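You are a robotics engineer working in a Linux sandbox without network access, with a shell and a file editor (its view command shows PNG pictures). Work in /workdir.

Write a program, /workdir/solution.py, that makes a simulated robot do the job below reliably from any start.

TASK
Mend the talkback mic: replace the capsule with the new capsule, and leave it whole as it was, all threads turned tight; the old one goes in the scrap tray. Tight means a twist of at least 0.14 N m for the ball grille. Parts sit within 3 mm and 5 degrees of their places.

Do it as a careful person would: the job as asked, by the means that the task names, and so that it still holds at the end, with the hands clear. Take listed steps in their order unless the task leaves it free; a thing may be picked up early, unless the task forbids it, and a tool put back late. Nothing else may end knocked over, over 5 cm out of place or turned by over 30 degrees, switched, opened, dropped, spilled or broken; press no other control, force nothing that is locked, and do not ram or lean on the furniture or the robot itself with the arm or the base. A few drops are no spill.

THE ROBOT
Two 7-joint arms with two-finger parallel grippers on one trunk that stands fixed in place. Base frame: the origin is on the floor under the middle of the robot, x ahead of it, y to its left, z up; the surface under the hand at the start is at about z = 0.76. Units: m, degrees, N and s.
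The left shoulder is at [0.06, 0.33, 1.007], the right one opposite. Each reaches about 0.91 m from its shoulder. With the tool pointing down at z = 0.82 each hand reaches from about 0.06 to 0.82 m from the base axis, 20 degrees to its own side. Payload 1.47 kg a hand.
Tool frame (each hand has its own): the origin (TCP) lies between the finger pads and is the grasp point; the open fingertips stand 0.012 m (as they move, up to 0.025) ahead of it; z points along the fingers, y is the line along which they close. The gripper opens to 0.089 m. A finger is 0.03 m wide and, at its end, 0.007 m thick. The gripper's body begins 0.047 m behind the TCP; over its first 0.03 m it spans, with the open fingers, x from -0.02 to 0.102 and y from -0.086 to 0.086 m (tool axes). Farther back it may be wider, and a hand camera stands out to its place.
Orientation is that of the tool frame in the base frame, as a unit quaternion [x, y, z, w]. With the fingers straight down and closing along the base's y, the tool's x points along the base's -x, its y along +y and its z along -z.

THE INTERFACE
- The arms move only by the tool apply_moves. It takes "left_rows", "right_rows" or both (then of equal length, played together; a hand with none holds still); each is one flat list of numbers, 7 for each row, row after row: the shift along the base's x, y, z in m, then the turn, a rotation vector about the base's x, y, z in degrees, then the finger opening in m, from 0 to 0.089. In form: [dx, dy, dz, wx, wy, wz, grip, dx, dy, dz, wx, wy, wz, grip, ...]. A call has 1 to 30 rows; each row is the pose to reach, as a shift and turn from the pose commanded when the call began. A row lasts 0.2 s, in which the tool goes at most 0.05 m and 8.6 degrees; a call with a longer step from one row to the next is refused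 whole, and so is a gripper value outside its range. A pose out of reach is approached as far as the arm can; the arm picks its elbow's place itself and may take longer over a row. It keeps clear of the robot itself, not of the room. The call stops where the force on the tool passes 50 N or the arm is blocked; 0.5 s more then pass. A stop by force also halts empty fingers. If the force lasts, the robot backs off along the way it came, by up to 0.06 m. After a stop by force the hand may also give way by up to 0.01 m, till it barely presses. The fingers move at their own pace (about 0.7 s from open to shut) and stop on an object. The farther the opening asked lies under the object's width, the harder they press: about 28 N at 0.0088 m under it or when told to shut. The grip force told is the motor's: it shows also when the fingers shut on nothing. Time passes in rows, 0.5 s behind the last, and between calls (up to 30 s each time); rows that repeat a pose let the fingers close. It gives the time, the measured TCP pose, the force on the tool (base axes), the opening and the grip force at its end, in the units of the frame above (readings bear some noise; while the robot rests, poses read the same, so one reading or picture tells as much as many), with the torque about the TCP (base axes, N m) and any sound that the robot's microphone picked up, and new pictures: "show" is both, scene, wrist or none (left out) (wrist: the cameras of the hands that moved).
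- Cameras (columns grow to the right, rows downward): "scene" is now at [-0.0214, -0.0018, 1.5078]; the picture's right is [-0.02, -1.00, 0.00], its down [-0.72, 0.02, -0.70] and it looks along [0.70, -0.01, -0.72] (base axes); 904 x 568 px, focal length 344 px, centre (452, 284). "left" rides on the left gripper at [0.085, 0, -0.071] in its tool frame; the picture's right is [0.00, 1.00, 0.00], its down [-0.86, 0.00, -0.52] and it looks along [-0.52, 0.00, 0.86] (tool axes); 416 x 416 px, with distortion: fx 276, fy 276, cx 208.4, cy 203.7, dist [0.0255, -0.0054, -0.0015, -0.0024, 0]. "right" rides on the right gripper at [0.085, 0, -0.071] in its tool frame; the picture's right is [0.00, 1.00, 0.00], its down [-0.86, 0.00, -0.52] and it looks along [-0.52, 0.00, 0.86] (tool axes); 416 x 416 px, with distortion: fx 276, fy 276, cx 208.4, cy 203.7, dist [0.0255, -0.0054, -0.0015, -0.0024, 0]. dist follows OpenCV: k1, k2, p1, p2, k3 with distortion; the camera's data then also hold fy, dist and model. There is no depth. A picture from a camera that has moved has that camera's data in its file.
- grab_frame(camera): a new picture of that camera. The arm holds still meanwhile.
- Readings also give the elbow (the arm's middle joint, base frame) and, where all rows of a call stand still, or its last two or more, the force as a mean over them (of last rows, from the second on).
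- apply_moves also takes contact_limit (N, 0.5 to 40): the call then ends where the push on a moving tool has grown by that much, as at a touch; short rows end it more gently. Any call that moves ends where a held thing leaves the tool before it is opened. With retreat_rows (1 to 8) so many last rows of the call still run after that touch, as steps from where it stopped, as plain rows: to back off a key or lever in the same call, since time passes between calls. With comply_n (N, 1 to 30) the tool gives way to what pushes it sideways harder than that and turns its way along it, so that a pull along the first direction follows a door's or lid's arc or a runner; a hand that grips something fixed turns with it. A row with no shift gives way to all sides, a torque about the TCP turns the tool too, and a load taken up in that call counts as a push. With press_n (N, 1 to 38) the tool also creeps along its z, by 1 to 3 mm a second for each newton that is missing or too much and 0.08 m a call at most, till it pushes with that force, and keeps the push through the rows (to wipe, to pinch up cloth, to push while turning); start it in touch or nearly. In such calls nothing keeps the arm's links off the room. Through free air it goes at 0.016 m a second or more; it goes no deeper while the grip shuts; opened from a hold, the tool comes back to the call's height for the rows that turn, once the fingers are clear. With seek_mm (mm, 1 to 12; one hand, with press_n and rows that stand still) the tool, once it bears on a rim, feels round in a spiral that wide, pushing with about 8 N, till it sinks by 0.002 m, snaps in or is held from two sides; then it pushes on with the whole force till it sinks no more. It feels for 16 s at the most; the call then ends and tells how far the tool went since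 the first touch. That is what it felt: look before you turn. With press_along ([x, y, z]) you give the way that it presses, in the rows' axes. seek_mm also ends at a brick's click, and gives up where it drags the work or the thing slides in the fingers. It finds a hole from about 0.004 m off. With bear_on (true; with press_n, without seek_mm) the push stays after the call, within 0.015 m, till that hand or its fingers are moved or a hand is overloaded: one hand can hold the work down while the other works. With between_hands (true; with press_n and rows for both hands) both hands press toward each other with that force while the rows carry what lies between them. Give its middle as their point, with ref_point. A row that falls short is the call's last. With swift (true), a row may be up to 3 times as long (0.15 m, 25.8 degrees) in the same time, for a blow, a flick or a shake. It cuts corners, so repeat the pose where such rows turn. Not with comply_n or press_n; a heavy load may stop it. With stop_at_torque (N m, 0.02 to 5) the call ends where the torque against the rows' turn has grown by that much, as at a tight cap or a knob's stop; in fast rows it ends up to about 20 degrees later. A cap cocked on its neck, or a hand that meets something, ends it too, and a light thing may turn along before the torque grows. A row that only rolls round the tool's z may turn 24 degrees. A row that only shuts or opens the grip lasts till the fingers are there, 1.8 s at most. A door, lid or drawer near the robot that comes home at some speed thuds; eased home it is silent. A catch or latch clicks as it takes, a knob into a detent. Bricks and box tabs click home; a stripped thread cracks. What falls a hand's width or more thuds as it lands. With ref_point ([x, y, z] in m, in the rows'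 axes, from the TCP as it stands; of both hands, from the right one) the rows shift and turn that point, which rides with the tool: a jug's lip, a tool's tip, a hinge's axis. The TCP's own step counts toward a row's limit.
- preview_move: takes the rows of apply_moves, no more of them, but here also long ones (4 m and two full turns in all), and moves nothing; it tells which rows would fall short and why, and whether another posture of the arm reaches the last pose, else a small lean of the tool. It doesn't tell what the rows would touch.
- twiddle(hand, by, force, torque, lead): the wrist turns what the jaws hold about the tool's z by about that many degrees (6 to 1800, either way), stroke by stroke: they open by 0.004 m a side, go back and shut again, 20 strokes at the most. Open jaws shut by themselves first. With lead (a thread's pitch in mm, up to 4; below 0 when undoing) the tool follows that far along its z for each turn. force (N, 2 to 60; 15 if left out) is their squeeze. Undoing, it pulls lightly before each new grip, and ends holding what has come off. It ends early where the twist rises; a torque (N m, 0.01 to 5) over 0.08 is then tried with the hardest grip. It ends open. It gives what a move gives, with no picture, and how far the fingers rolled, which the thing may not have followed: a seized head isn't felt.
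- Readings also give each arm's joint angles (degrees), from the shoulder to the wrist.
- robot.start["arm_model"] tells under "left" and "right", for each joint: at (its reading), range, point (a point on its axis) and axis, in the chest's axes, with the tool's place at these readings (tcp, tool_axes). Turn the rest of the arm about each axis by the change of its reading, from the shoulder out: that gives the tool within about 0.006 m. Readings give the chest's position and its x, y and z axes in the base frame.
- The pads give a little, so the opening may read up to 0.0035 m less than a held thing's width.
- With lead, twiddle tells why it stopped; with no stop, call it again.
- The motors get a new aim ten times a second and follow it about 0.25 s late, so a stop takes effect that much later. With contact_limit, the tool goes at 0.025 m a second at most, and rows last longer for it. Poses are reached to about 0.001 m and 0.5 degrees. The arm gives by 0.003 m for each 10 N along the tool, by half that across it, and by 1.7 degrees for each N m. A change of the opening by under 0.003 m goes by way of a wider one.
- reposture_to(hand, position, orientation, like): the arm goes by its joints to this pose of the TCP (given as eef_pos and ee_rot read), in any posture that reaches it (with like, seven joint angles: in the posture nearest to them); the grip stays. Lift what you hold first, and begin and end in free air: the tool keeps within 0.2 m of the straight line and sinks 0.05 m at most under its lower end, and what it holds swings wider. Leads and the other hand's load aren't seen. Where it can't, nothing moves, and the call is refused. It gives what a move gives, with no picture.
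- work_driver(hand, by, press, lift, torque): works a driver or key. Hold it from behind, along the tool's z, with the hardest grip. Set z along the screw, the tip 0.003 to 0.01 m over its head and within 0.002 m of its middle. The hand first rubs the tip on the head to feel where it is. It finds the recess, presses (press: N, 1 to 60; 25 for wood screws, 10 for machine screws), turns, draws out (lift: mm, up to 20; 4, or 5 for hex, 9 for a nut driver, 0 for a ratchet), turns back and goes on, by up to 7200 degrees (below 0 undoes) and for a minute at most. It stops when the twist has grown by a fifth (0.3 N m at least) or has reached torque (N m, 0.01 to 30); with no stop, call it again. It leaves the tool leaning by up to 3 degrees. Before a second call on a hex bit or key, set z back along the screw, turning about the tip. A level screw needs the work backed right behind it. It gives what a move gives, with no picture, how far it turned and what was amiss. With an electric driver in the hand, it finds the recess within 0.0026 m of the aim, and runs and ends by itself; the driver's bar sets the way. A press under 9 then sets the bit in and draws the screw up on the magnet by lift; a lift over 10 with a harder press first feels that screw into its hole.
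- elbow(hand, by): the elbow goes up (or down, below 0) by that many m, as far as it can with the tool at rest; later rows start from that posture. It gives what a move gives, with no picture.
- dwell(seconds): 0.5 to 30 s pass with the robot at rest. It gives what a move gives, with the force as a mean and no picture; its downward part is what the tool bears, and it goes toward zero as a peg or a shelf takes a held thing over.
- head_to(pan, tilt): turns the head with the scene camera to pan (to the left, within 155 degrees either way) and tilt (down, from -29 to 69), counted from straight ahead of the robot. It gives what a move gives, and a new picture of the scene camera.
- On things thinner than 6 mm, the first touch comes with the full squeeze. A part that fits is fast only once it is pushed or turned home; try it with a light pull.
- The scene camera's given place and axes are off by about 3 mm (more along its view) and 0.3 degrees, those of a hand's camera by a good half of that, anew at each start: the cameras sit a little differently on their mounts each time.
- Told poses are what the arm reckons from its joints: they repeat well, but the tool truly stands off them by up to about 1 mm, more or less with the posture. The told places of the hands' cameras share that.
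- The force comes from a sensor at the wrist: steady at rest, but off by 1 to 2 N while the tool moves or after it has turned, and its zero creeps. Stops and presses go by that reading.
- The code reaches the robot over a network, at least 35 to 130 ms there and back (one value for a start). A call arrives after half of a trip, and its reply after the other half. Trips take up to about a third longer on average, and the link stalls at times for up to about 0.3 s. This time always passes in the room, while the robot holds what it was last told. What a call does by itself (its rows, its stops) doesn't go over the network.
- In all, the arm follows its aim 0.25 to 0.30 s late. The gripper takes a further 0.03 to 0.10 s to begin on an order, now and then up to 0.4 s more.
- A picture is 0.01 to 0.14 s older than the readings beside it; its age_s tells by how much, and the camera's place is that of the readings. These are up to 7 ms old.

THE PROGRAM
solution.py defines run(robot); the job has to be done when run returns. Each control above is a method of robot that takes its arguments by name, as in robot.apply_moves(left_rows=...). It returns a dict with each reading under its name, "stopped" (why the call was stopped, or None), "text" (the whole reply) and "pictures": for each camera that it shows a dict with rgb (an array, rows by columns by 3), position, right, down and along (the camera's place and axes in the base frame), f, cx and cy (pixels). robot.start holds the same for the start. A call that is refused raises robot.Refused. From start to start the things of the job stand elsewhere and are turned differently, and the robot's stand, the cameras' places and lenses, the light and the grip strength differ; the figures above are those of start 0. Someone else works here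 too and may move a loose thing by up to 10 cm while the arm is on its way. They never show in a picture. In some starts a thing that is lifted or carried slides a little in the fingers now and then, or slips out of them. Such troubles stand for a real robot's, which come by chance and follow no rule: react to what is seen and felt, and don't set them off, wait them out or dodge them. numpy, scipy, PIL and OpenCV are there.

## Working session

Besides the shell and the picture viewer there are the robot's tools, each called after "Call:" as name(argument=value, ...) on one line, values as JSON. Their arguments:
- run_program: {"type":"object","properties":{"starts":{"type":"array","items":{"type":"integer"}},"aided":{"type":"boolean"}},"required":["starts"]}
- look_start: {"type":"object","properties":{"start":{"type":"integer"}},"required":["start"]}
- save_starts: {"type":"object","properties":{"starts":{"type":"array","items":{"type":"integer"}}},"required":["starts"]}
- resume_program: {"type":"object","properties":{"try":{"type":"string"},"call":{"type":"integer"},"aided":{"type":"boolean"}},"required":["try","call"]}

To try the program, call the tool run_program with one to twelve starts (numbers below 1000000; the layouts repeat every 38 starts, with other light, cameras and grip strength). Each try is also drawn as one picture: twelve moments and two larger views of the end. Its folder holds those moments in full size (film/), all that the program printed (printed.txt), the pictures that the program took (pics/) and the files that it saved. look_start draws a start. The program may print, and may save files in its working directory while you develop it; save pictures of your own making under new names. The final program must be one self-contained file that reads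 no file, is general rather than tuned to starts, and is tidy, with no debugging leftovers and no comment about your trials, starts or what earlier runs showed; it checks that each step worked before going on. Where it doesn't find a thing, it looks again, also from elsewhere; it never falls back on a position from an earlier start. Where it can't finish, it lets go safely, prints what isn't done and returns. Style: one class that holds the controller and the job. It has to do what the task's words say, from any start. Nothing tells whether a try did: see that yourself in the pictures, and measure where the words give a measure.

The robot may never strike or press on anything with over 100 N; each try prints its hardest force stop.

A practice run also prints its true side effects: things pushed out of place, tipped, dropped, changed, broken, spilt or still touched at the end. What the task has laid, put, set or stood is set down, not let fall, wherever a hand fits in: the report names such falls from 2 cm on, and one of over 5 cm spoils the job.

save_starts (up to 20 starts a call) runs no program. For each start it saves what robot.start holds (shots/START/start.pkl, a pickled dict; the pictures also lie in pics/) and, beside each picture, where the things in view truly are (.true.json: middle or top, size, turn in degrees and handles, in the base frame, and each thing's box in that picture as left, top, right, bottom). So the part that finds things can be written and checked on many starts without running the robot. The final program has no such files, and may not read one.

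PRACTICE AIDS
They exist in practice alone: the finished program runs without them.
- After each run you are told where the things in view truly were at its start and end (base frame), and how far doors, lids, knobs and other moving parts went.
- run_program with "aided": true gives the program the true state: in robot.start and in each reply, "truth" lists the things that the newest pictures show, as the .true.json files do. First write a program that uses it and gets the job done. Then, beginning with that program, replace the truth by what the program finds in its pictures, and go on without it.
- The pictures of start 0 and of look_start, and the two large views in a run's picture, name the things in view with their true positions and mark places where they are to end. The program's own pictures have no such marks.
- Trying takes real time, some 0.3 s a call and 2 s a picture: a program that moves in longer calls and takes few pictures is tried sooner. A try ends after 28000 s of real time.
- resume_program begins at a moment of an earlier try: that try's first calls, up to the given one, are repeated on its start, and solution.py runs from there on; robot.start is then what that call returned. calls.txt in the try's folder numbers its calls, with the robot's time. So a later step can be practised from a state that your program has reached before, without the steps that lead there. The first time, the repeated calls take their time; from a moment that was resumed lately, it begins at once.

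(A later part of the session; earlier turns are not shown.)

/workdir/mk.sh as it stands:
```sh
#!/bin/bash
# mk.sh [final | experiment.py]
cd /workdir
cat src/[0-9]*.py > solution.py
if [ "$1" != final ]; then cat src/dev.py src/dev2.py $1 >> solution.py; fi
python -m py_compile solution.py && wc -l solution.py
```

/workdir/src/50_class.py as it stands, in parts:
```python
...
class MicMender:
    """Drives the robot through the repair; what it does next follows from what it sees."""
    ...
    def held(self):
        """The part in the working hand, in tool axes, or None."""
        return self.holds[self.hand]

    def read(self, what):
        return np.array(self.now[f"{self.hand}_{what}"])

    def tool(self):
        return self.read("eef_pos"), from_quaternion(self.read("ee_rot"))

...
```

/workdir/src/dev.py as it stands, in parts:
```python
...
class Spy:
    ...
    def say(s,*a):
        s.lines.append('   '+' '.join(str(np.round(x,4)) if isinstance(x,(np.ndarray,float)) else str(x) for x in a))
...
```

Call:
run_program(starts=[9,26,27,34,31,21,35,37,7,11,14,17], aided=true)

```text
start 9: the program ran to its end; ended at 403 s after 132 calls; force stops 0; side effects: none; picture: runs/022_start9/film.png
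truly, at the start (base frame, m): new capsule middle [0.788, 0.086, 0.775], turned -174.0 degrees; ball grille middle [0.685, -0.08, 0.874], turned -90.0 degrees; scrap tray top [0.675, 0.145, 0.764], turned -88.0 degrees; scrap tray middle [0.675, 0.145, 0.772], turned -88.0 degrees
truly, at the end (base frame, m): new capsule middle [0.685, -0.08, 0.863], turned 179.0 degrees; ball grille middle [0.685, -0.08, 0.874], turned -80.0 degrees; capsule middle [0.679, 0.147, 0.779], turned -74.0 degrees; scrap tray top [0.675, 0.145, 0.764], turned -88.0 degrees
truly, parts that move: heat knob turns from 0 (shut) to 270 (open) degrees: 0 at the start, 0 to 0 on the way, 0 at the end; left spring contact slides from 0 (shut) to 5 (open) mm: -0 at the start, -0 to -0 on the way, -0 at the end; right spring contact slides from 0 (shut) to 5 (open) mm: -0 at the start, -0 to -0 on the way, -0 at the end; tool drawer slides from 0 (shut) to 320 (open) mm: 0 at the start, 0 to 0 on the way, 0 at the end; soldering station switch turns from -12 (shut) to 12 (open) degrees: -12 at the start, -12 to -12 on the way, -12 at the end
The mic is mended.

start 26: the program ran to its end; ended at 410 s after 136 calls; force stops 0; side effects: none; picture: runs/022_start26/film.png
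truly, at the start (base frame, m): new capsule middle [0.783, 0.028, 0.775], turned -152.0 degrees; ball grille middle [0.685, -0.13, 0.874], turned -90.0 degrees; scrap tray top [0.675, 0.095, 0.764], turned -88.0 degrees; scrap tray middle [0.675, 0.095, 0.772], turned -88.0 degrees; talkback microphone middle [0.685, -0.13, 0.808], turned -90.0 degrees; capsule holder middle [0.675, -0.015, 0.766], turned -90.0 degrees; pliers middle [0.724, 0.325, 0.768], turned -62.0 degrees
truly, at the end (base frame, m): new capsule middle [0.685, -0.131, 0.863], turned -168.0 degrees; ball grille middle [0.685, -0.131, 0.874], turned -83.0 degrees; capsule middle [0.677, 0.097, 0.779], turned -73.0 degrees; scrap tray top [0.676, 0.095, 0.764], turned -88.0 degrees
truly, parts that move: heat knob turns from 0 (shut) to 270 (open) degrees: 0 at the start, 0 to 0 on the way, 0 at the end; left spring contact slides from 0 (shut) to 5 (open) mm: -0 at the start, -0 to -0 on the way, -0 at the end; soldering station switch turns from -12 (shut) to 12 (open) degrees: -12 at the start, -12 to -12 on the way, -12 at the end; lead drawer slides from 0 (shut) to 320 (open) mm: 0 at the start, 0 to 0 on the way, 0 at the end; tool drawer slides from 0 (shut) to 320 (open) mm: 0 at the start, 0 to 0 on the way, 0 at the end
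The mic is mended.

start 27: the program ran to its end; ended at 403 s after 137 calls; force stops 0; side effects: none; picture: runs/022_start27/film.png
truly, at the start (base frame, m): new capsule middle [0.858, -0.095, 0.775], turned -171.0 degrees; ball grille middle [0.685, -0.13, 0.874], turned -90.0 degrees; scrap tray top [0.675, 0.095, 0.764], turned -88.0 degrees; talkback microphone middle [0.685, -0.13, 0.808], turned -90.0 degrees
truly, at the end (base frame, m): new capsule middle [0.685, -0.129, 0.863], turned -171.0 degrees; ball grille middle [0.685, -0.129, 0.874], turned -91.0 degrees; capsule middle [0.678, 0.095, 0.779], turned -73.0 degrees; scrap tray top [0.675, 0.095, 0.764], turned -88.0 degrees
truly, parts that move: heat knob turns from 0 (shut) to 270 (open) degrees: 0 at the start, 0 to 0 on the way, 0 at the end; left spring contact slides from 0 (shut) to 5 (open) mm: -0 at the start, -0 to -0 on the way, -0 at the end; soldering station switch turns from -12 (shut) to 12 (open) degrees: -12 at the start, -12 to -12 on the way, -12 at the end; tool drawer slides from 0 (shut) to 320 (open) mm: 0 at the start, 0 to 0 on the way, 0 at the end; lead drawer slides from 0 (shut) to 320 (open) mm: 0 at the start, 0 to 0 on the way, 0 at the end
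The mic is mended.

start 34: the program ran to its end; ended at 396 s after 133 calls; force stops 0; side effects: none; picture: runs/022_start34/film.png
truly, at the start (base frame, m): new capsule middle [0.756, 0.017, 0.775], turned 116.0 degrees; ball grille middle [0.685, -0.13, 0.874], turned -90.0 degrees; scrap tray top [0.675, 0.095, 0.764], turned -88.0 degrees
truly, at the end (base frame, m): new capsule middle [0.685, -0.13, 0.863], turned 104.0 degrees; ball grille middle [0.685, -0.13, 0.874], turned -87.0 degrees; capsule middle [0.677, 0.097, 0.779], turned -73.0 degrees; scrap tray top [0.676, 0.095, 0.764], turned -88.0 degrees
truly, parts that move: left spring contact slides from 0 (shut) to 5 (open) mm: -0 at the start, -0 to -0 on the way, -0 at the end; heat knob turns from 0 (shut) to 270 (open) degrees: 0 at the start, 0 to 0 on the way, 0 at the end; soldering station switch turns from -12 (shut) to 12 (open) degrees: -12 at the start, -12 to -12 on the way, -12 at the end; lead drawer slides from 0 (shut) to 320 (open) mm: 0 at the start, 0 to 0 on the way, 0 at the end; tool drawer slides from 0 (shut) to 320 (open) mm: 0 at the start, 0 to 0 on the way, 0 at the end
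The mic is mended.

start 31: the program ran to its end; ended at 400 s after 133 calls; force stops 0; side effects: none; picture: runs/022_start31/film.png
truly, at the start (base frame, m): new capsule middle [0.76, 0.001, 0.775], turned -81.0 degrees; ball grille middle [0.635, -0.03, 0.874], turned -90.0 degrees; scrap tray top [0.625, 0.195, 0.764], turned -88.0 degrees; scrap tray middle [0.625, 0.195, 0.772], turned -88.0 degrees; capsule holder middle [0.625, 0.085, 0.766], turned -90.0 degrees; talkback microphone middle [0.635, -0.03, 0.808], turned -90.0 degrees
truly, at the end (base frame, m): new capsule middle [0.635, -0.03, 0.863], turned -74.0 degrees; ball grille middle [0.635, -0.03, 0.874], turned -89.0 degrees; capsule middle [0.629, 0.198, 0.779], turned -74.0 degrees; scrap tray top [0.625, 0.195, 0.764], turned -88.0 degrees
truly, parts that move: left spring contact slides from 0 (shut) to 5 (open) mm: -0 at the start, -0 to -0 on the way, -0 at the end; heat knob turns from 0 (shut) to 270 (open) degrees: 0 at the start, 0 to 0 on the way, 0 at the end; soldering station switch turns from -12 (shut) to 12 (open) degrees: -12 at the start, -12 to -12 on the way, -12 at the end; right spring contact slides from 0 (shut) to 5 (open) mm: -0 at the start, -0 to -0 on the way, -0 at the end; lead drawer slides from 0 (shut) to 320 (open) mm: 0 at the start, 0 to 0 on the way, 0 at the end; tool drawer slides from 0 (shut) to 320 (open) mm: 0 at the start, 0 to 0 on the way, 0 at the end
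The mic is mended.

start 21: the program ran to its end; ended at 390 s after 134 calls; force stops 0; side effects: none; picture: runs/022_start21/film.png
truly, at the start (base frame, m): new capsule middle [0.649, -0.15, 0.775], turned -104.0 degrees; ball grille middle [0.685, -0.03, 0.874], turned -90.0 degrees; scrap tray top [0.675, 0.195, 0.764], turned -88.0 degrees; capsule holder middle [0.675, 0.085, 0.766], turned -90.0 degrees; scrap tray middle [0.675, 0.195, 0.772], turned -88.0 degrees
truly, at the end (base frame, m): new capsule middle [0.685, -0.03, 0.863], turned -99.0 degrees; ball grille middle [0.685, -0.03, 0.874], turned -78.0 degrees; capsule middle [0.656, 0.177, 0.777], turned -48.0 degrees; scrap tray top [0.675, 0.195, 0.764], turned -88.0 degrees
truly, parts that move: heat knob turns from 0 (shut) to 270 (open) degrees: 0 at the start, 0 to 0 on the way, 0 at the end; left spring contact slides from 0 (shut) to 5 (open) mm: -0 at the start, -0 to -0 on the way, -0 at the end; right spring contact slides from 0 (shut) to 5 (open) mm: -0 at the start, -0 to -0 on the way, -0 at the end; tool drawer slides from 0 (shut) to 320 (open) mm: 0 at the start, 0 to 0 on the way, 0 at the end; soldering station switch turns from -12 (shut) to 12 (open) degrees: -12 at the start, -12 to -12 on the way, -12 at the end; lead drawer slides from 0 (shut) to 320 (open) mm: 0 at the start, 0 to 0 on the way, 0 at the end
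The mic is mended.

start 35: the program ran to its end; ended at 401 s after 132 calls; force stops 0; side effects: none; picture: runs/022_start35/film.png
truly, at the start (base frame, m): new capsule middle [0.768, -0.261, 0.775], turned -173.0 degrees; ball grille middle [0.735, -0.18, 0.874], turned -90.0 degrees; scrap tray top [0.725, 0.045, 0.764], turned -88.0 degrees
truly, at the end (base frame, m): ball grille middle [0.735, -0.181, 0.874], turned -83.0 degrees; capsule middle [0.729, 0.047, 0.779], turned -72.0 degrees; scrap tray top [0.726, 0.045, 0.764], turned -88.0 degrees
truly, parts that move: left spring contact slides from 0 (shut) to 5 (open) mm: -0 at the start, -0 to -0 on the way, -0 at the end; heat knob turns from 0 (shut) to 270 (open) degrees: 0 at the start, 0 to 0 on the way, 0 at the end; soldering station switch turns from -12 (shut) to 12 (open) degrees: -12 at the start, -12 to -12 on the way, -12 at the end; tool drawer slides from 0 (shut) to 320 (open) mm: 0 at the start, 0 to 0 on the way, 0 at the end
The mic is mended.

start 37: the program ran to its end; ended at 403 s after 136 calls; force stops 0; side effects: none; picture: runs/022_start37/film.png
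truly, at the start (base frame, m): new capsule middle [0.668, -0.077, 0.775], turned -153.0 degrees; ball grille middle [0.735, -0.18, 0.874], turned -90.0 degrees; scrap tray top [0.725, 0.045, 0.764], turned -88.0 degrees; scrap tray middle [0.725, 0.045, 0.772], turned -88.0 degrees; capsule holder middle [0.725, -0.065, 0.766], turned -90.0 degrees; talkback microphone middle [0.735, -0.18, 0.808], turned -90.0 degrees; tool drawer middle [0.58, 0.035, 0.623], slid to 0.0 (shut 0.0, open 0.32)
truly, at the end (base frame, m): new capsule middle [0.734, -0.181, 0.863], turned -170.0 degrees; ball grille middle [0.734, -0.181, 0.874], turned -89.0 degrees; capsule middle [0.728, 0.048, 0.779], turned -73.0 degrees; scrap tray top [0.726, 0.045, 0.764], turned -88.0 degrees
truly, parts that move: tool drawer slides from 0 (shut) to 320 (open) mm: 0 at the start, 0 to 0 on the way, 0 at the end; left spring contact slides from 0 (shut) to 5 (open) mm: -0 at the start, -0 to -0 on the way, -0 at the end; heat knob turns from 0 (shut) to 270 (open) degrees: 0 at the start, 0 to 0 on the way, 0 at the end; soldering station switch turns from -12 (shut) to 12 (open) degrees: -12 at the start, -12 to -12 on the way, -12 at the end; lead drawer slides from 0 (shut) to 320 (open) mm: 0 at the start, 0 to 0 on the way, 0 at the end
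The mic is mended.

start 7: the program ran to its end; ended at 390 s after 135 calls; force stops 0; side effects: none; picture: runs/022_start7/film.png
truly, at the start (base frame, m): new capsule middle [0.551, -0.058, 0.775], turned -74.0 degrees; ball grille middle [0.635, -0.13, 0.874], turned -90.0 degrees; scrap tray top [0.625, 0.095, 0.764], turned -88.0 degrees; scrap tray middle [0.625, 0.095, 0.772], turned -88.0 degrees; capsule holder middle [0.625, -0.015, 0.766], turned -90.0 degrees; pliers middle [0.674, 0.326, 0.768], turned -62.0 degrees; tool drawer middle [0.48, 0.085, 0.623], slid to 0.0 (shut 0.0, open 0.32); talkback microphone middle [0.635, -0.13, 0.808], turned -90.0 degrees
truly, at the end (base frame, m): new capsule middle [0.634, -0.128, 0.863], turned -85.0 degrees; ball grille middle [0.634, -0.128, 0.874], turned -85.0 degrees; capsule middle [0.625, 0.095, 0.779], turned -72.0 degrees; scrap tray top [0.625, 0.095, 0.764], turned -88.0 degrees
truly, parts that move: tool drawer slides from 0 (shut) to 320 (open) mm: 0 at the start, 0 to 0 on the way, 0 at the end; heat knob turns from 0 (shut) to 270 (open) degrees: 0 at the start, 0 to 0 on the way, 0 at the end; soldering station switch turns from -12 (shut) to 12 (open) degrees: -12 at the start, -12 to -12 on the way, -12 at the end; left spring contact slides from 0 (shut) to 5 (open) mm: -0 at the start, -0 to -0 on the way, -0 at the end; lead drawer slides from 0 (shut) to 320 (open) mm: 0 at the start, 0 to 0 on the way, 0 at the end
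The mic is mended.

start 11: the program ran to its end; ended at 404 s after 131 calls; force stops 0; side effects: none; picture: runs/022_start11/film.png
truly, at the start (base frame, m): new capsule middle [0.783, -0.112, 0.775], turned 43.0 degrees; ball grille middle [0.685, -0.23, 0.874], turned -90.0 degrees; scrap tray top [0.675, -0.005, 0.764], turned -88.0 degrees; talkback microphone middle [0.685, -0.23, 0.808], turned -90.0 degrees; capsule holder middle [0.675, -0.115, 0.766], turned -90.0 degrees
truly, at the end (base frame, m): new capsule middle [0.686, -0.231, 0.863], turned 27.0 degrees; ball grille middle [0.686, -0.231, 0.874], turned -93.0 degrees; capsule middle [0.673, -0.005, 0.779], turned -71.0 degrees; scrap tray top [0.675, -0.005, 0.764], turned -88.0 degrees
truly, parts that move: left spring contact slides from 0 (shut) to 5 (open) mm: -0 at the start, -0 to -0 on the way, -0 at the end; heat knob turns from 0 (shut) to 270 (open) degrees: 0 at the start, 0 to 0 on the way, 0 at the end; soldering station switch turns from -12 (shut) to 12 (open) degrees: -12 at the start, -12 to -12 on the way, -12 at the end; lead drawer slides from 0 (shut) to 320 (open) mm: 0 at the start, 0 to 0 on the way, 0 at the end; tool drawer slides from 0 (shut) to 320 (open) mm: 0 at the start, 0 to 0 on the way, 0 at the end
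The mic is mended.

start 14: the program ran to its end; ended at 391 s after 134 calls; force stops 0; side effects: none; picture: runs/022_start14/film.png
truly, at the start (base frame, m): new capsule middle [0.616, -0.004, 0.775], turned 12.0 degrees; ball grille middle [0.685, -0.13, 0.874], turned -90.0 degrees; scrap tray top [0.675, 0.095, 0.764], turned -88.0 degrees; talkback microphone middle [0.685, -0.13, 0.808], turned -90.0 degrees; capsule holder middle [0.675, -0.015, 0.766], turned -90.0 degrees; scrap tray middle [0.675, 0.095, 0.772], turned -88.0 degrees
truly, at the end (base frame, m): new capsule middle [0.685, -0.13, 0.863], turned 3.0 degrees; ball grille middle [0.685, -0.13, 0.874], turned -93.0 degrees; capsule middle [0.678, 0.097, 0.779], turned -73.0 degrees; scrap tray top [0.675, 0.095, 0.764], turned -88.0 degrees
truly, parts that move: left spring contact slides from 0 (shut) to 5 (open) mm: -0 at the start, -0 to -0 on the way, -0 at the end; heat knob turns from 0 (shut) to 270 (open) degrees: 0 at the start, 0 to 0 on the way, 0 at the end; soldering station switch turns from -12 (shut) to 12 (open) degrees: -12 at the start, -12 to -12 on the way, -12 at the end; right spring contact slides from 0 (shut) to 5 (open) mm: -0 at the start, -0 to -0 on the way, -0 at the end; lead drawer slides from 0 (shut) to 320 (open) mm: 0 at the start, 0 to 0 on the way, 0 at the end; tool drawer slides from 0 (shut) to 320 (open) mm: 0 at the start, 0 to 0 on the way, 0 at the end
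The mic is mended.

start 17: the program ran to its end; ended at 387 s after 132 calls; force stops 0; side effects: none; picture: runs/022_start17/film.png
truly, at the start (base frame, m): new capsule middle [0.579, -0.178, 0.775], turned -129.0 degrees; ball grille middle [0.635, -0.08, 0.874], turned -90.0 degrees; scrap tray top [0.625, 0.145, 0.764], turned -88.0 degrees; scrap tray middle [0.625, 0.145, 0.772], turned -88.0 degrees; capsule holder middle [0.625, 0.035, 0.766], turned -90.0 degrees; talkback microphone middle [0.635, -0.08, 0.808], turned -90.0 degrees
truly, at the end (base frame, m): new capsule middle [0.635, -0.08, 0.863], turned -122.0 degrees; ball grille middle [0.635, -0.08, 0.874], turned -84.0 degrees; capsule middle [0.626, 0.147, 0.779], turned -74.0 degrees; scrap tray top [0.626, 0.145, 0.764], turned -88.0 degrees
truly, parts that move: left spring contact slides from 0 (shut) to 5 (open) mm: -0 at the start, -0 to -0 on the way, -0 at the end; heat knob turns from 0 (shut) to 270 (open) degrees: 0 at the start, 0 to 0 on the way, 0 at the end; soldering station switch turns from -12 (shut) to 12 (open) degrees: -12 at the start, -12 to -12 on the way, -12 at the end; tool drawer slides from 0 (shut) to 320 (open) mm: 0 at the start, 0 to 0 on the way, 0 at the end; lead drawer slides from 0 (shut) to 320 (open) mm: 0 at the start, 0 to 0 on the way, 0 at the end
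The mic is mended.
```

```bash
cd /workdir && cat > inj.py <<'E'

# ---- practice only: let the held part fall once, to exercise the recovery
import zlib as _z
_play=MicMender.play
def _inj_play(self,poses,**o):
    j=getattr(self,'inj',None)
    if j is None:
        g=np.random.default_rng(_z.crc32(self.robot.start['pictures']['scene']['rgb'].tobytes()) if 'scene' in (self.robot.start.get('pictures') or {}) else 1)
        j=self.inj=dict(zip(('name','phase'),INJ_KINDS[g.integers(len(INJ_KINDS))]),rows=int(g.integers(1,19)),done=False)
        if 'INJ_SET' in globals(): j.update(INJ_SET)
        print('test drop:',j['name'],j['phase'],j['rows'])
    if self.held and not j['done'] and not o and self.held.name==j['name'] and self.swapped==j['phase'] and np.linalg.norm(poses[-1][0]-self.tool()[0])>0.003:
        if j['rows']<len(poses):
            j['done']=True; _play(self,poses[:j['rows']+1]); w=min(0.089,float(self.read('width'))+0.012)
            self.robot.say('** DROP at',self.tool()[0])
            self.robot.apply_moves(**{self.hand+'_rows':([0]*6+[w])*3+([0]*6+[0])*5})
            return _play(self,poses[j['rows']+1:] or poses[-1:])
        j['rows']-=len(poses)
    return _play(self,poses,**o)
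MicMender.play=_inj_play
INJ_KINDS=[('grille',False),('old',False),('new',False),('new',False),('grille',True),('grille',True)]
E
cat > sm.py <<'E'
import sys,glob,re
# one line per run: setbacks and last true places
for r in sorted(glob.glob(f'runs/{sys.argv[1]}_start*'),key=lambda r:int(r.split('start')[1])):
    L=open(r+'/log.txt').read().split('\n'); ev=[]
    for i,l in enumerate(L):
        if '!! MISHAP' in l: ev.append(f"{i+1}:"+l.split('MISHAP ')[1].replace('the ',''))
        if '** DROP' in l: ev.append(f"{i+1}:DROP")
        if 'Traceback' in l: ev.append(f"{i+1}:CRASH")
        if '>> turn_grille' in l: ev.append(f"{i+1}:flip")
    print(r[5:],len(L),L[-2].strip(),'|','; '.join(ev))
E
./mk.sh inj.py
```

```text
1536 solution.py
```

Call:
run_program(starts=[19,20,22,23,24,25,28,29,30,32,33,36], aided=true)

```text
start 19: the program ran to its end; ended at 523 s after 190 calls; force stops 0; side effects: none; picture: runs/023_start19/film.png
truly, at the start (base frame, m): new capsule middle [0.698, -0.037, 0.775], turned -117.0 degrees; ball grille middle [0.635, -0.13, 0.874], turned -90.0 degrees; scrap tray top [0.625, 0.095, 0.764], turned -88.0 degrees; scrap tray middle [0.625, 0.095, 0.772], turned -88.0 degrees; capsule holder middle [0.625, -0.015, 0.766], turned -90.0 degrees; pliers middle [0.674, 0.326, 0.768], turned -62.0 degrees; talkback microphone middle [0.635, -0.13, 0.808], turned -90.0 degrees; open pedal shell middle [0.79, 0.145, 0.778], turned -114.0 degrees; tool drawer middle [0.48, 0.085, 0.623], slid to 0.0 (shut 0.0, open 0.32)
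truly, at the end (base frame, m): ball grille middle [0.634, -0.131, 0.874], turned 5.0 degrees; capsule middle [0.623, 0.094, 0.779], turned -73.0 degrees; scrap tray top [0.625, 0.095, 0.764], turned -88.0 degrees
truly, parts that move: tool drawer slides from 0 (shut) to 320 (open) mm: 0 at the start, 0 to 0 on the way, 0 at the end; heat knob turns from 0 (shut) to 270 (open) degrees: 0 at the start, 0 to 0 on the way, 0 at the end; left spring contact slides from 0 (shut) to 5 (open) mm: -0 at the start, -0 to -0 on the way, -0 at the end; soldering station switch turns from -12 (shut) to 12 (open) degrees: -12 at the start, -12 to -12 on the way, -12 at the end; lead drawer slides from 0 (shut) to 320 (open) mm: 0 at the start, 0 to 0 on the way, 0 at the end
test drop: grille True 12
Setback: the ball grille slipped out of the fingers.
The mic is mended.

start 20: the program ran to its end; ended at 377 s after 137 calls; force stops 0; side effects: none; picture: runs/023_start20/film.png
truly, at the start (base frame, m): new capsule middle [0.684, -0.137, 0.775], turned -60.0 degrees; ball grille middle [0.585, -0.13, 0.874], turned -90.0 degrees; scrap tray top [0.575, 0.095, 0.764], turned -88.0 degrees; scrap tray middle [0.575, 0.095, 0.772], turned -88.0 degrees; capsule holder middle [0.575, -0.015, 0.766], turned -90.0 degrees; talkback microphone middle [0.585, -0.13, 0.808], turned -90.0 degrees; pliers middle [0.624, 0.325, 0.768], turned -62.0 degrees; open pedal shell middle [0.74, 0.145, 0.778], turned -114.0 degrees; tool drawer middle [0.43, 0.085, 0.623], slid to 0.0 (shut 0.0, open 0.32)
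truly, at the end (base frame, m): new capsule middle [0.585, -0.13, 0.863], turned -53.0 degrees; ball grille middle [0.585, -0.13, 0.874], turned 100.0 degrees; capsule middle [0.574, 0.093, 0.779], turned -65.0 degrees; scrap tray top [0.575, 0.095, 0.764], turned -88.0 degrees
truly, parts that move: tool drawer slides from 0 (shut) to 320 (open) mm: 0 at the start, 0 to 0 on the way, 0 at the end; left spring contact slides from 0 (shut) to 5 (open) mm: -0 at the start, -0 to -0 on the way, -0 at the end; heat knob turns from 0 (shut) to 270 (open) degrees: 0 at the start, 0 to 0 on the way, 0 at the end; soldering station switch turns from -12 (shut) to 12 (open) degrees: -12 at the start, -12 to -12 on the way, -12 at the end; lead drawer slides from 0 (shut) to 320 (open) mm: 0 at the start, 0 to 0 on the way, 0 at the end
test drop: new False 1
The mic is mended.

start 22: the program ran to its end; ended at 458 s after 164 calls; force stops 0; side effects: none; picture: runs/023_start22/film.png
truly, at the start (base frame, m): new capsule middle [0.504, -0.051, 0.775], turned 26.0 degrees; ball grille middle [0.585, -0.18, 0.874], turned -90.0 degrees; scrap tray top [0.575, 0.045, 0.764], turned -88.0 degrees; talkback microphone middle [0.585, -0.18, 0.808], turned -90.0 degrees; capsule holder middle [0.575, -0.065, 0.766], turned -90.0 degrees; scrap tray middle [0.575, 0.045, 0.772], turned -88.0 degrees
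truly, at the end (base frame, m): ball grille middle [0.585, -0.18, 0.874], turned 125.0 degrees; capsule middle [0.573, 0.044, 0.779], turned -71.0 degrees; scrap tray top [0.575, 0.045, 0.764], turned -88.0 degrees
truly, parts that move: heat knob turns from 0 (shut) to 270 (open) degrees: 0 at the start, 0 to 0 on the way, 0 at the end; left spring contact slides from 0 (shut) to 5 (open) mm: -0 at the start, -0 to -0 on the way, -0 at the end; soldering station switch turns from -12 (shut) to 12 (open) degrees: -12 at the start, -12 to -12 on the way, -12 at the end; tool drawer slides from 0 (shut) to 320 (open) mm: 0 at the start, 0 to 0 on the way, 0 at the end; lead drawer slides from 0 (shut) to 320 (open) mm: 0 at the start, 0 to 0 on the way, 0 at the end
test drop: grille False 7
Setback: the ball grille slipped out of the fingers.
The mic is mended.

start 23: the program ran to its end; ended at 399 s after 145 calls; force stops 0; side effects: none; picture: runs/023_start23/film.png
truly, at the start (base frame, m): new capsule middle [0.669, -0.278, 0.775], turned -75.0 degrees; ball grille middle [0.635, -0.18, 0.874], turned -90.0 degrees; scrap tray top [0.625, 0.045, 0.764], turned -88.0 degrees; talkback microphone middle [0.635, -0.18, 0.808], turned -90.0 degrees
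truly, at the end (base frame, m): new capsule middle [0.635, -0.18, 0.863], turned -51.0 degrees; ball grille middle [0.635, -0.18, 0.874], turned 90.0 degrees; capsule middle [0.624, 0.044, 0.779], turned -71.0 degrees; scrap tray top [0.626, 0.045, 0.764], turned -88.0 degrees
truly, parts that move: left spring contact slides from 0 (shut) to 5 (open) mm: -0 at the start, -0 to -0 on the way, -0 at the end; heat knob turns from 0 (shut) to 270 (open) degrees: 0 at the start, 0 to 0 on the way, 0 at the end; soldering station switch turns from -12 (shut) to 12 (open) degrees: -12 at the start, -12 to -12 on the way, -12 at the end; tool drawer slides from 0 (shut) to 320 (open) mm: 0 at the start, 0 to 0 on the way, 0 at the end; lead drawer slides from 0 (shut) to 320 (open) mm: 0 at the start, 0 to 0 on the way, 0 at the end
test drop: new False 12
Setback: the new capsule slipped out of the fingers.
The mic is mended.

start 24: the program ran to its end; ended at 380 s after 135 calls; force stops 0; side effects: none; picture: runs/023_start24/film.png
truly, at the start (base frame, m): new capsule middle [0.567, -0.056, 0.775], turned 143.0 degrees; ball grille middle [0.635, -0.18, 0.874], turned -90.0 degrees; scrap tray top [0.625, 0.045, 0.764], turned -88.0 degrees; scrap tray middle [0.625, 0.045, 0.772], turned -88.0 degrees; capsule holder middle [0.625, -0.065, 0.766], turned -90.0 degrees; talkback microphone middle [0.635, -0.18, 0.808], turned -90.0 degrees; tool drawer middle [0.48, 0.035, 0.623], slid to 0.0 (shut 0.0, open 0.32)
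truly, at the end (base frame, m): new capsule middle [0.634, -0.18, 0.863], turned 128.0 degrees; ball grille middle [0.634, -0.18, 0.874], turned 88.0 degrees; capsule middle [0.623, 0.043, 0.779], turned -70.0 degrees; scrap tray top [0.626, 0.045, 0.764], turned -88.0 degrees
truly, parts that move: tool drawer slides from 0 (shut) to 320 (open) mm: 0 at the start, 0 to 0 on the way, 0 at the end; heat knob turns from 0 (shut) to 270 (open) degrees: 0 at the start, 0 to 0 on the way, 0 at the end; left spring contact slides from 0 (shut) to 5 (open) mm: -0 at the start, -0 to -0 on the way, -0 at the end; soldering station switch turns from -12 (shut) to 12 (open) degrees: -12 at the start, -12 to -12 on the way, -12 at the end; lead drawer slides from 0 (shut) to 320 (open) mm: 0 at the start, 0 to 0 on the way, 0 at the end
test drop: new False 17
The mic is mended.

start 25: the program ran to its end; ended at 700 s after 293 calls; force stops 1, the hardest at 50 N; side effects: pressed on bench with the arm or base; picture: runs/023_start25/film.png
truly, at the start (base frame, m): new capsule middle [0.553, -0.13, 0.775], turned -98.0 degrees; ball grille middle [0.635, -0.18, 0.874], turned -90.0 degrees; scrap tray top [0.625, 0.045, 0.764], turned -88.0 degrees; talkback microphone middle [0.635, -0.18, 0.808], turned -90.0 degrees; scrap tray middle [0.625, 0.045, 0.772], turned -88.0 degrees; capsule holder middle [0.625, -0.065, 0.766], turned -90.0 degrees
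truly, at the end (base frame, m): new capsule middle [0.636, -0.18, 0.863], turned -140.0 degrees; ball grille middle [0.636, -0.18, 0.874], turned 90.0 degrees; capsule middle [0.623, 0.044, 0.779], turned -71.0 degrees; scrap tray top [0.626, 0.045, 0.764], turned -88.0 degrees
truly, parts that move: left spring contact slides from 0 (shut) to 5 (open) mm: -0 at the start, -0 to -0 on the way, -0 at the end; heat knob turns from 0 (shut) to 270 (open) degrees: 0 at the start, 0 to 0 on the way, 0 at the end; soldering station switch turns from -12 (shut) to 12 (open) degrees: -12 at the start, -12 to -12 on the way, -12 at the end; tool drawer slides from 0 (shut) to 320 (open) mm: 0 at the start, 0 to 0 on the way, 0 at the end; right spring contact slides from 0 (shut) to 5 (open) mm: -0 at the start, -0 to -0 on the way, -0 at the end; disc player lid turns from 0 (shut) to 95 (open) degrees: -0 at the start, -0 to -0 on the way, -0 at the end; disc player play key slides from 0 (shut) to 2 (open) mm: -0 at the start, -0 to -0 on the way, -0 at the end; amplifier power switch turns from -12 (shut) to 12 (open) degrees: -12 at the start, -12 to -12 on the way, -12 at the end
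test drop: new False 9
Setback: the new capsule slipped out of the fingers.
Setback: the new capsule isn't in sight.
Setback: the new capsule didn't go into the socket.
The mic is mended.

start 28: the program ran to its end; ended at 520 s after 217 calls; force stops 0; side effects: pressed on bench with the arm or base; picture: runs/023_start28/film.png
truly, at the start (base frame, m): new capsule middle [0.691, -0.069, 0.775], turned 179.0 degrees; ball grille middle [0.635, -0.18, 0.874], turned -90.0 degrees; scrap tray top [0.625, 0.045, 0.764], turned -88.0 degrees; talkback microphone middle [0.635, -0.18, 0.808], turned -90.0 degrees; scrap tray middle [0.625, 0.045, 0.772], turned -88.0 degrees; capsule holder middle [0.625, -0.065, 0.766], turned -90.0 degrees
truly, at the end (base frame, m): new capsule middle [0.634, -0.18, 0.863], turned -6.0 degrees; ball grille middle [0.634, -0.18, 0.874], turned 47.0 degrees; capsule middle [0.623, 0.044, 0.779], turned -69.0 degrees; scrap tray top [0.626, 0.046, 0.764], turned -88.0 degrees
truly, parts that move: heat knob turns from 0 (shut) to 270 (open) degrees: 0 at the start, 0 to 0 on the way, 0 at the end; soldering station switch turns from -12 (shut) to 12 (open) degrees: -12 at the start, -12 to -12 on the way, -12 at the end; left spring contact slides from 0 (shut) to 5 (open) mm: -0 at the start, -0 to -0 on the way, -0 at the end; tool drawer slides from 0 (shut) to 320 (open) mm: 0 at the start, 0 to 0 on the way, 0 at the end; right spring contact slides from 0 (shut) to 5 (open) mm: -0 at the start, -0 to -0 on the way, -0 at the end; lead drawer slides from 0 (shut) to 320 (open) mm: 0 at the start, 0 to 0 on the way, 0 at the end
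test drop: grille True 3
Setback: the new capsule didn't go into the socket.
Setback: the ball grille slipped out of the fingers.
The mic is mended.

start 29: the program ran to its end; ended at 439 s after 153 calls; force stops 0; side effects: none; picture: runs/023_start29/film.png
truly, at the start (base frame, m): new capsule middle [0.602, -0.196, 0.775], turned 75.0 degrees; ball grille middle [0.685, -0.13, 0.874], turned -90.0 degrees; scrap tray top [0.675, 0.095, 0.764], turned -88.0 degrees; talkback microphone middle [0.685, -0.13, 0.808], turned -90.0 degrees; capsule holder middle [0.675, -0.015, 0.766], turned -90.0 degrees; scrap tray middle [0.675, 0.095, 0.772], turned -88.0 degrees
truly, at the end (base frame, m): new capsule middle [0.685, -0.13, 0.863], turned 109.0 degrees; ball grille middle [0.685, -0.13, 0.874], turned -81.0 degrees; capsule middle [0.677, 0.099, 0.779], turned -68.0 degrees; scrap tray top [0.675, 0.095, 0.764], turned -88.0 degrees
truly, parts that move: left spring contact slides from 0 (shut) to 5 (open) mm: -0 at the start, -0 to -0 on the way, -0 at the end; heat knob turns from 0 (shut) to 270 (open) degrees: 0 at the start, 0 to 0 on the way, 0 at the end; soldering station switch turns from -12 (shut) to 12 (open) degrees: -12 at the start, -12 to -12 on the way, -12 at the end; tool drawer slides from 0 (shut) to 320 (open) mm: 0 at the start, 0 to 0 on the way, 0 at the end
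test drop: old False 7
Setback: the old capsule slipped out of the fingers.
The mic is mended.

start 30: the program ran to its end; ended at 487 s after 179 calls; force stops 0; side effects: none; picture: runs/023_start30/film.png
truly, at the start (base frame, m): new capsule middle [0.609, -0.079, 0.775], turned -59.0 degrees; ball grille middle [0.685, -0.18, 0.874], turned -90.0 degrees; scrap tray top [0.675, 0.045, 0.764], turned -88.0 degrees; scrap tray middle [0.675, 0.045, 0.772], turned -88.0 degrees; capsule holder middle [0.675, -0.065, 0.766], turned -90.0 degrees; talkback microphone middle [0.685, -0.18, 0.808], turned -90.0 degrees; pliers middle [0.724, 0.275, 0.768], turned -62.0 degrees; tool drawer middle [0.53, 0.035, 0.623], slid to 0.0 (shut 0.0, open 0.32)
truly, at the end (base frame, m): new capsule middle [0.684, -0.18, 0.863], turned 39.0 degrees; ball grille middle [0.684, -0.18, 0.874], turned -78.0 degrees; capsule middle [0.677, 0.046, 0.779], turned -71.0 degrees; scrap tray top [0.675, 0.045, 0.764], turned -88.0 degrees
truly, parts that move: tool drawer slides from 0 (shut) to 320 (open) mm: 0 at the start, 0 to 0 on the way, 0 at the end; heat knob turns from 0 (shut) to 270 (open) degrees: 0 at the start, 0 to 0 on the way, 0 at the end; left spring contact slides from 0 (shut) to 5 (open) mm: -0 at the start, -0 to -0 on the way, -0 at the end; soldering station switch turns from -12 (shut) to 12 (open) degrees: -12 at the start, -12 to -12 on the way, -12 at the end; lead drawer slides from 0 (shut) to 320 (open) mm: 0 at the start, 0 to 0 on the way, 0 at the end
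test drop: new False 7
Setback: the new capsule slipped out of the fingers.
The mic is mended.

start 32: the program ran to its end; ended at 432 s after 155 calls; force stops 0; side effects: none; picture: runs/023_start32/film.png
truly, at the start (base frame, m): new capsule middle [0.717, 0.013, 0.775], turned 56.0 degrees; ball grille middle [0.635, -0.13, 0.874], turned -90.0 degrees; scrap tray top [0.625, 0.095, 0.764], turned -88.0 degrees; scrap tray middle [0.625, 0.095, 0.772], turned -88.0 degrees; capsule holder middle [0.625, -0.015, 0.766], turned -90.0 degrees; talkback microphone middle [0.635, -0.13, 0.808], turned -90.0 degrees; pliers middle [0.674, 0.325, 0.768], turned -62.0 degrees; tool drawer middle [0.48, 0.085, 0.623], slid to 0.0 (shut 0.0, open 0.32)
truly, at the end (base frame, m): new capsule middle [0.635, -0.13, 0.863], turned 47.0 degrees; ball grille middle [0.635, -0.13, 0.874], turned -96.0 degrees; capsule middle [0.623, 0.094, 0.779], turned -72.0 degrees; scrap tray top [0.626, 0.095, 0.764], turned -88.0 degrees
truly, parts that move: tool drawer slides from 0 (shut) to 320 (open) mm: 0 at the start, 0 to 0 on the way, 0 at the end; heat knob turns from 0 (shut) to 270 (open) degrees: 0 at the start, 0 to 0 on the way, 0 at the end; left spring contact slides from 0 (shut) to 5 (open) mm: -0 at the start, -0 to -0 on the way, -0 at the end; soldering station switch turns from -12 (shut) to 12 (open) degrees: -12 at the start, -12 to -12 on the way, -12 at the end
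test drop: new False 2
Setback: the new capsule slipped out of the fingers.
The mic is mended.

start 33: the program ran to its end; ended at 448 s after 167 calls; force stops 0; side effects: none; picture: runs/023_start33/film.png
truly, at the start (base frame, m): new capsule middle [0.657, 0.021, 0.775], turned -131.0 degrees; ball grille middle [0.585, -0.08, 0.874], turned -90.0 degrees; scrap tray top [0.575, 0.145, 0.764], turned -88.0 degrees; talkback microphone middle [0.585, -0.08, 0.808], turned -90.0 degrees; scrap tray middle [0.575, 0.145, 0.772], turned -88.0 degrees; capsule holder middle [0.575, 0.035, 0.766], turned -90.0 degrees
truly, at the end (base frame, m): new capsule middle [0.585, -0.08, 0.863], turned -143.0 degrees; ball grille middle [0.585, -0.08, 0.874], turned 104.0 degrees; capsule middle [0.573, 0.139, 0.777], turned -138.0 degrees; scrap tray top [0.575, 0.145, 0.764], turned -88.0 degrees
truly, parts that move: left spring contact slides from 0 (shut) to 5 (open) mm: -0 at the start, -0 to -0 on the way, -0 at the end; heat knob turns from 0 (shut) to 270 (open) degrees: 0 at the start, 0 to 0 on the way, 0 at the end; soldering station switch turns from -12 (shut) to 12 (open) degrees: -12 at the start, -12 to -12 on the way, -12 at the end; right spring contact slides from 0 (shut) to 5 (open) mm: -0 at the start, -0 to -0 on the way, -0 at the end; lead drawer slides from 0 (shut) to 320 (open) mm: 0 at the start, 0 to 0 on the way, 0 at the end; tool drawer slides from 0 (shut) to 320 (open) mm: 0 at the start, 0 to 0 on the way, 0 at the end
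test drop: old False 11
Setback: the old capsule slipped out of the fingers.
The mic is mended.

start 36: the program ran to its end; ended at 785 s after 298 calls; force stops 1, the hardest at 50 N; side effects: none; picture: runs/023_start36/film.png
truly, at the start (base frame, m): new capsule middle [0.5, -0.105, 0.775], turned -116.0 degrees; ball grille middle [0.585, -0.23, 0.874], turned -90.0 degrees; scrap tray top [0.575, -0.005, 0.764], turned -88.0 degrees; scrap tray middle [0.575, -0.005, 0.772], turned -88.0 degrees; capsule holder middle [0.575, -0.115, 0.766], turned -90.0 degrees; talkback microphone middle [0.585, -0.23, 0.808], turned -90.0 degrees; pliers middle [0.624, 0.225, 0.768], turned -62.0 degrees; tool drawer middle [0.43, -0.015, 0.623], slid to 0.0 (shut 0.0, open 0.32); open pedal shell middle [0.74, 0.045, 0.778], turned -114.0 degrees
truly, at the end (base frame, m): new capsule middle [0.585, -0.23, 0.863], turned -142.0 degrees; ball grille middle [0.585, -0.23, 0.874], turned -95.0 degrees; capsule middle [0.573, -0.005, 0.779], turned -69.0 degrees; scrap tray top [0.575, -0.005, 0.764], turned -88.0 degrees
truly, parts that move: tool drawer slides from 0 (shut) to 320 (open) mm: 0 at the start, 0 to 0 on the way, 0 at the end; left spring contact slides from 0 (shut) to 5 (open) mm: -0 at the start, -0 to -0 on the way, -0 at the end; heat knob turns from 0 (shut) to 270 (open) degrees: 0 at the start, 0 to 0 on the way, 0 at the end; soldering station switch turns from -12 (shut) to 12 (open) degrees: -12 at the start, -12 to -12 on the way, -12 at the end; amplifier volume knob turns from 0 (shut) to 270 (open) degrees: 0 at the start, 0 to 0 on the way, 0 at the end; amplifier tone knob turns from 0 (shut) to 270 (open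) degrees: 135 at the start, 135 to 135 on the way, 135 at the end; amplifier power switch turns from -12 (shut) to 12 (open) degrees: -12 at the start, -12 to -12 on the way, -12 at the end; right spring contact slides from 0 (shut) to 5 (open) mm: -0 at the start, -0 to -0 on the way, -0 at the end
test drop: new False 11
Setback: the new capsule slipped out of the fingers.
Setback: the arm didn't get where it was sent.
Setback: the new capsule isn't in sight.
Setback: the new capsule isn't in sight.
Setback: the arm didn't get where it was sent.
The mic is mended.
```

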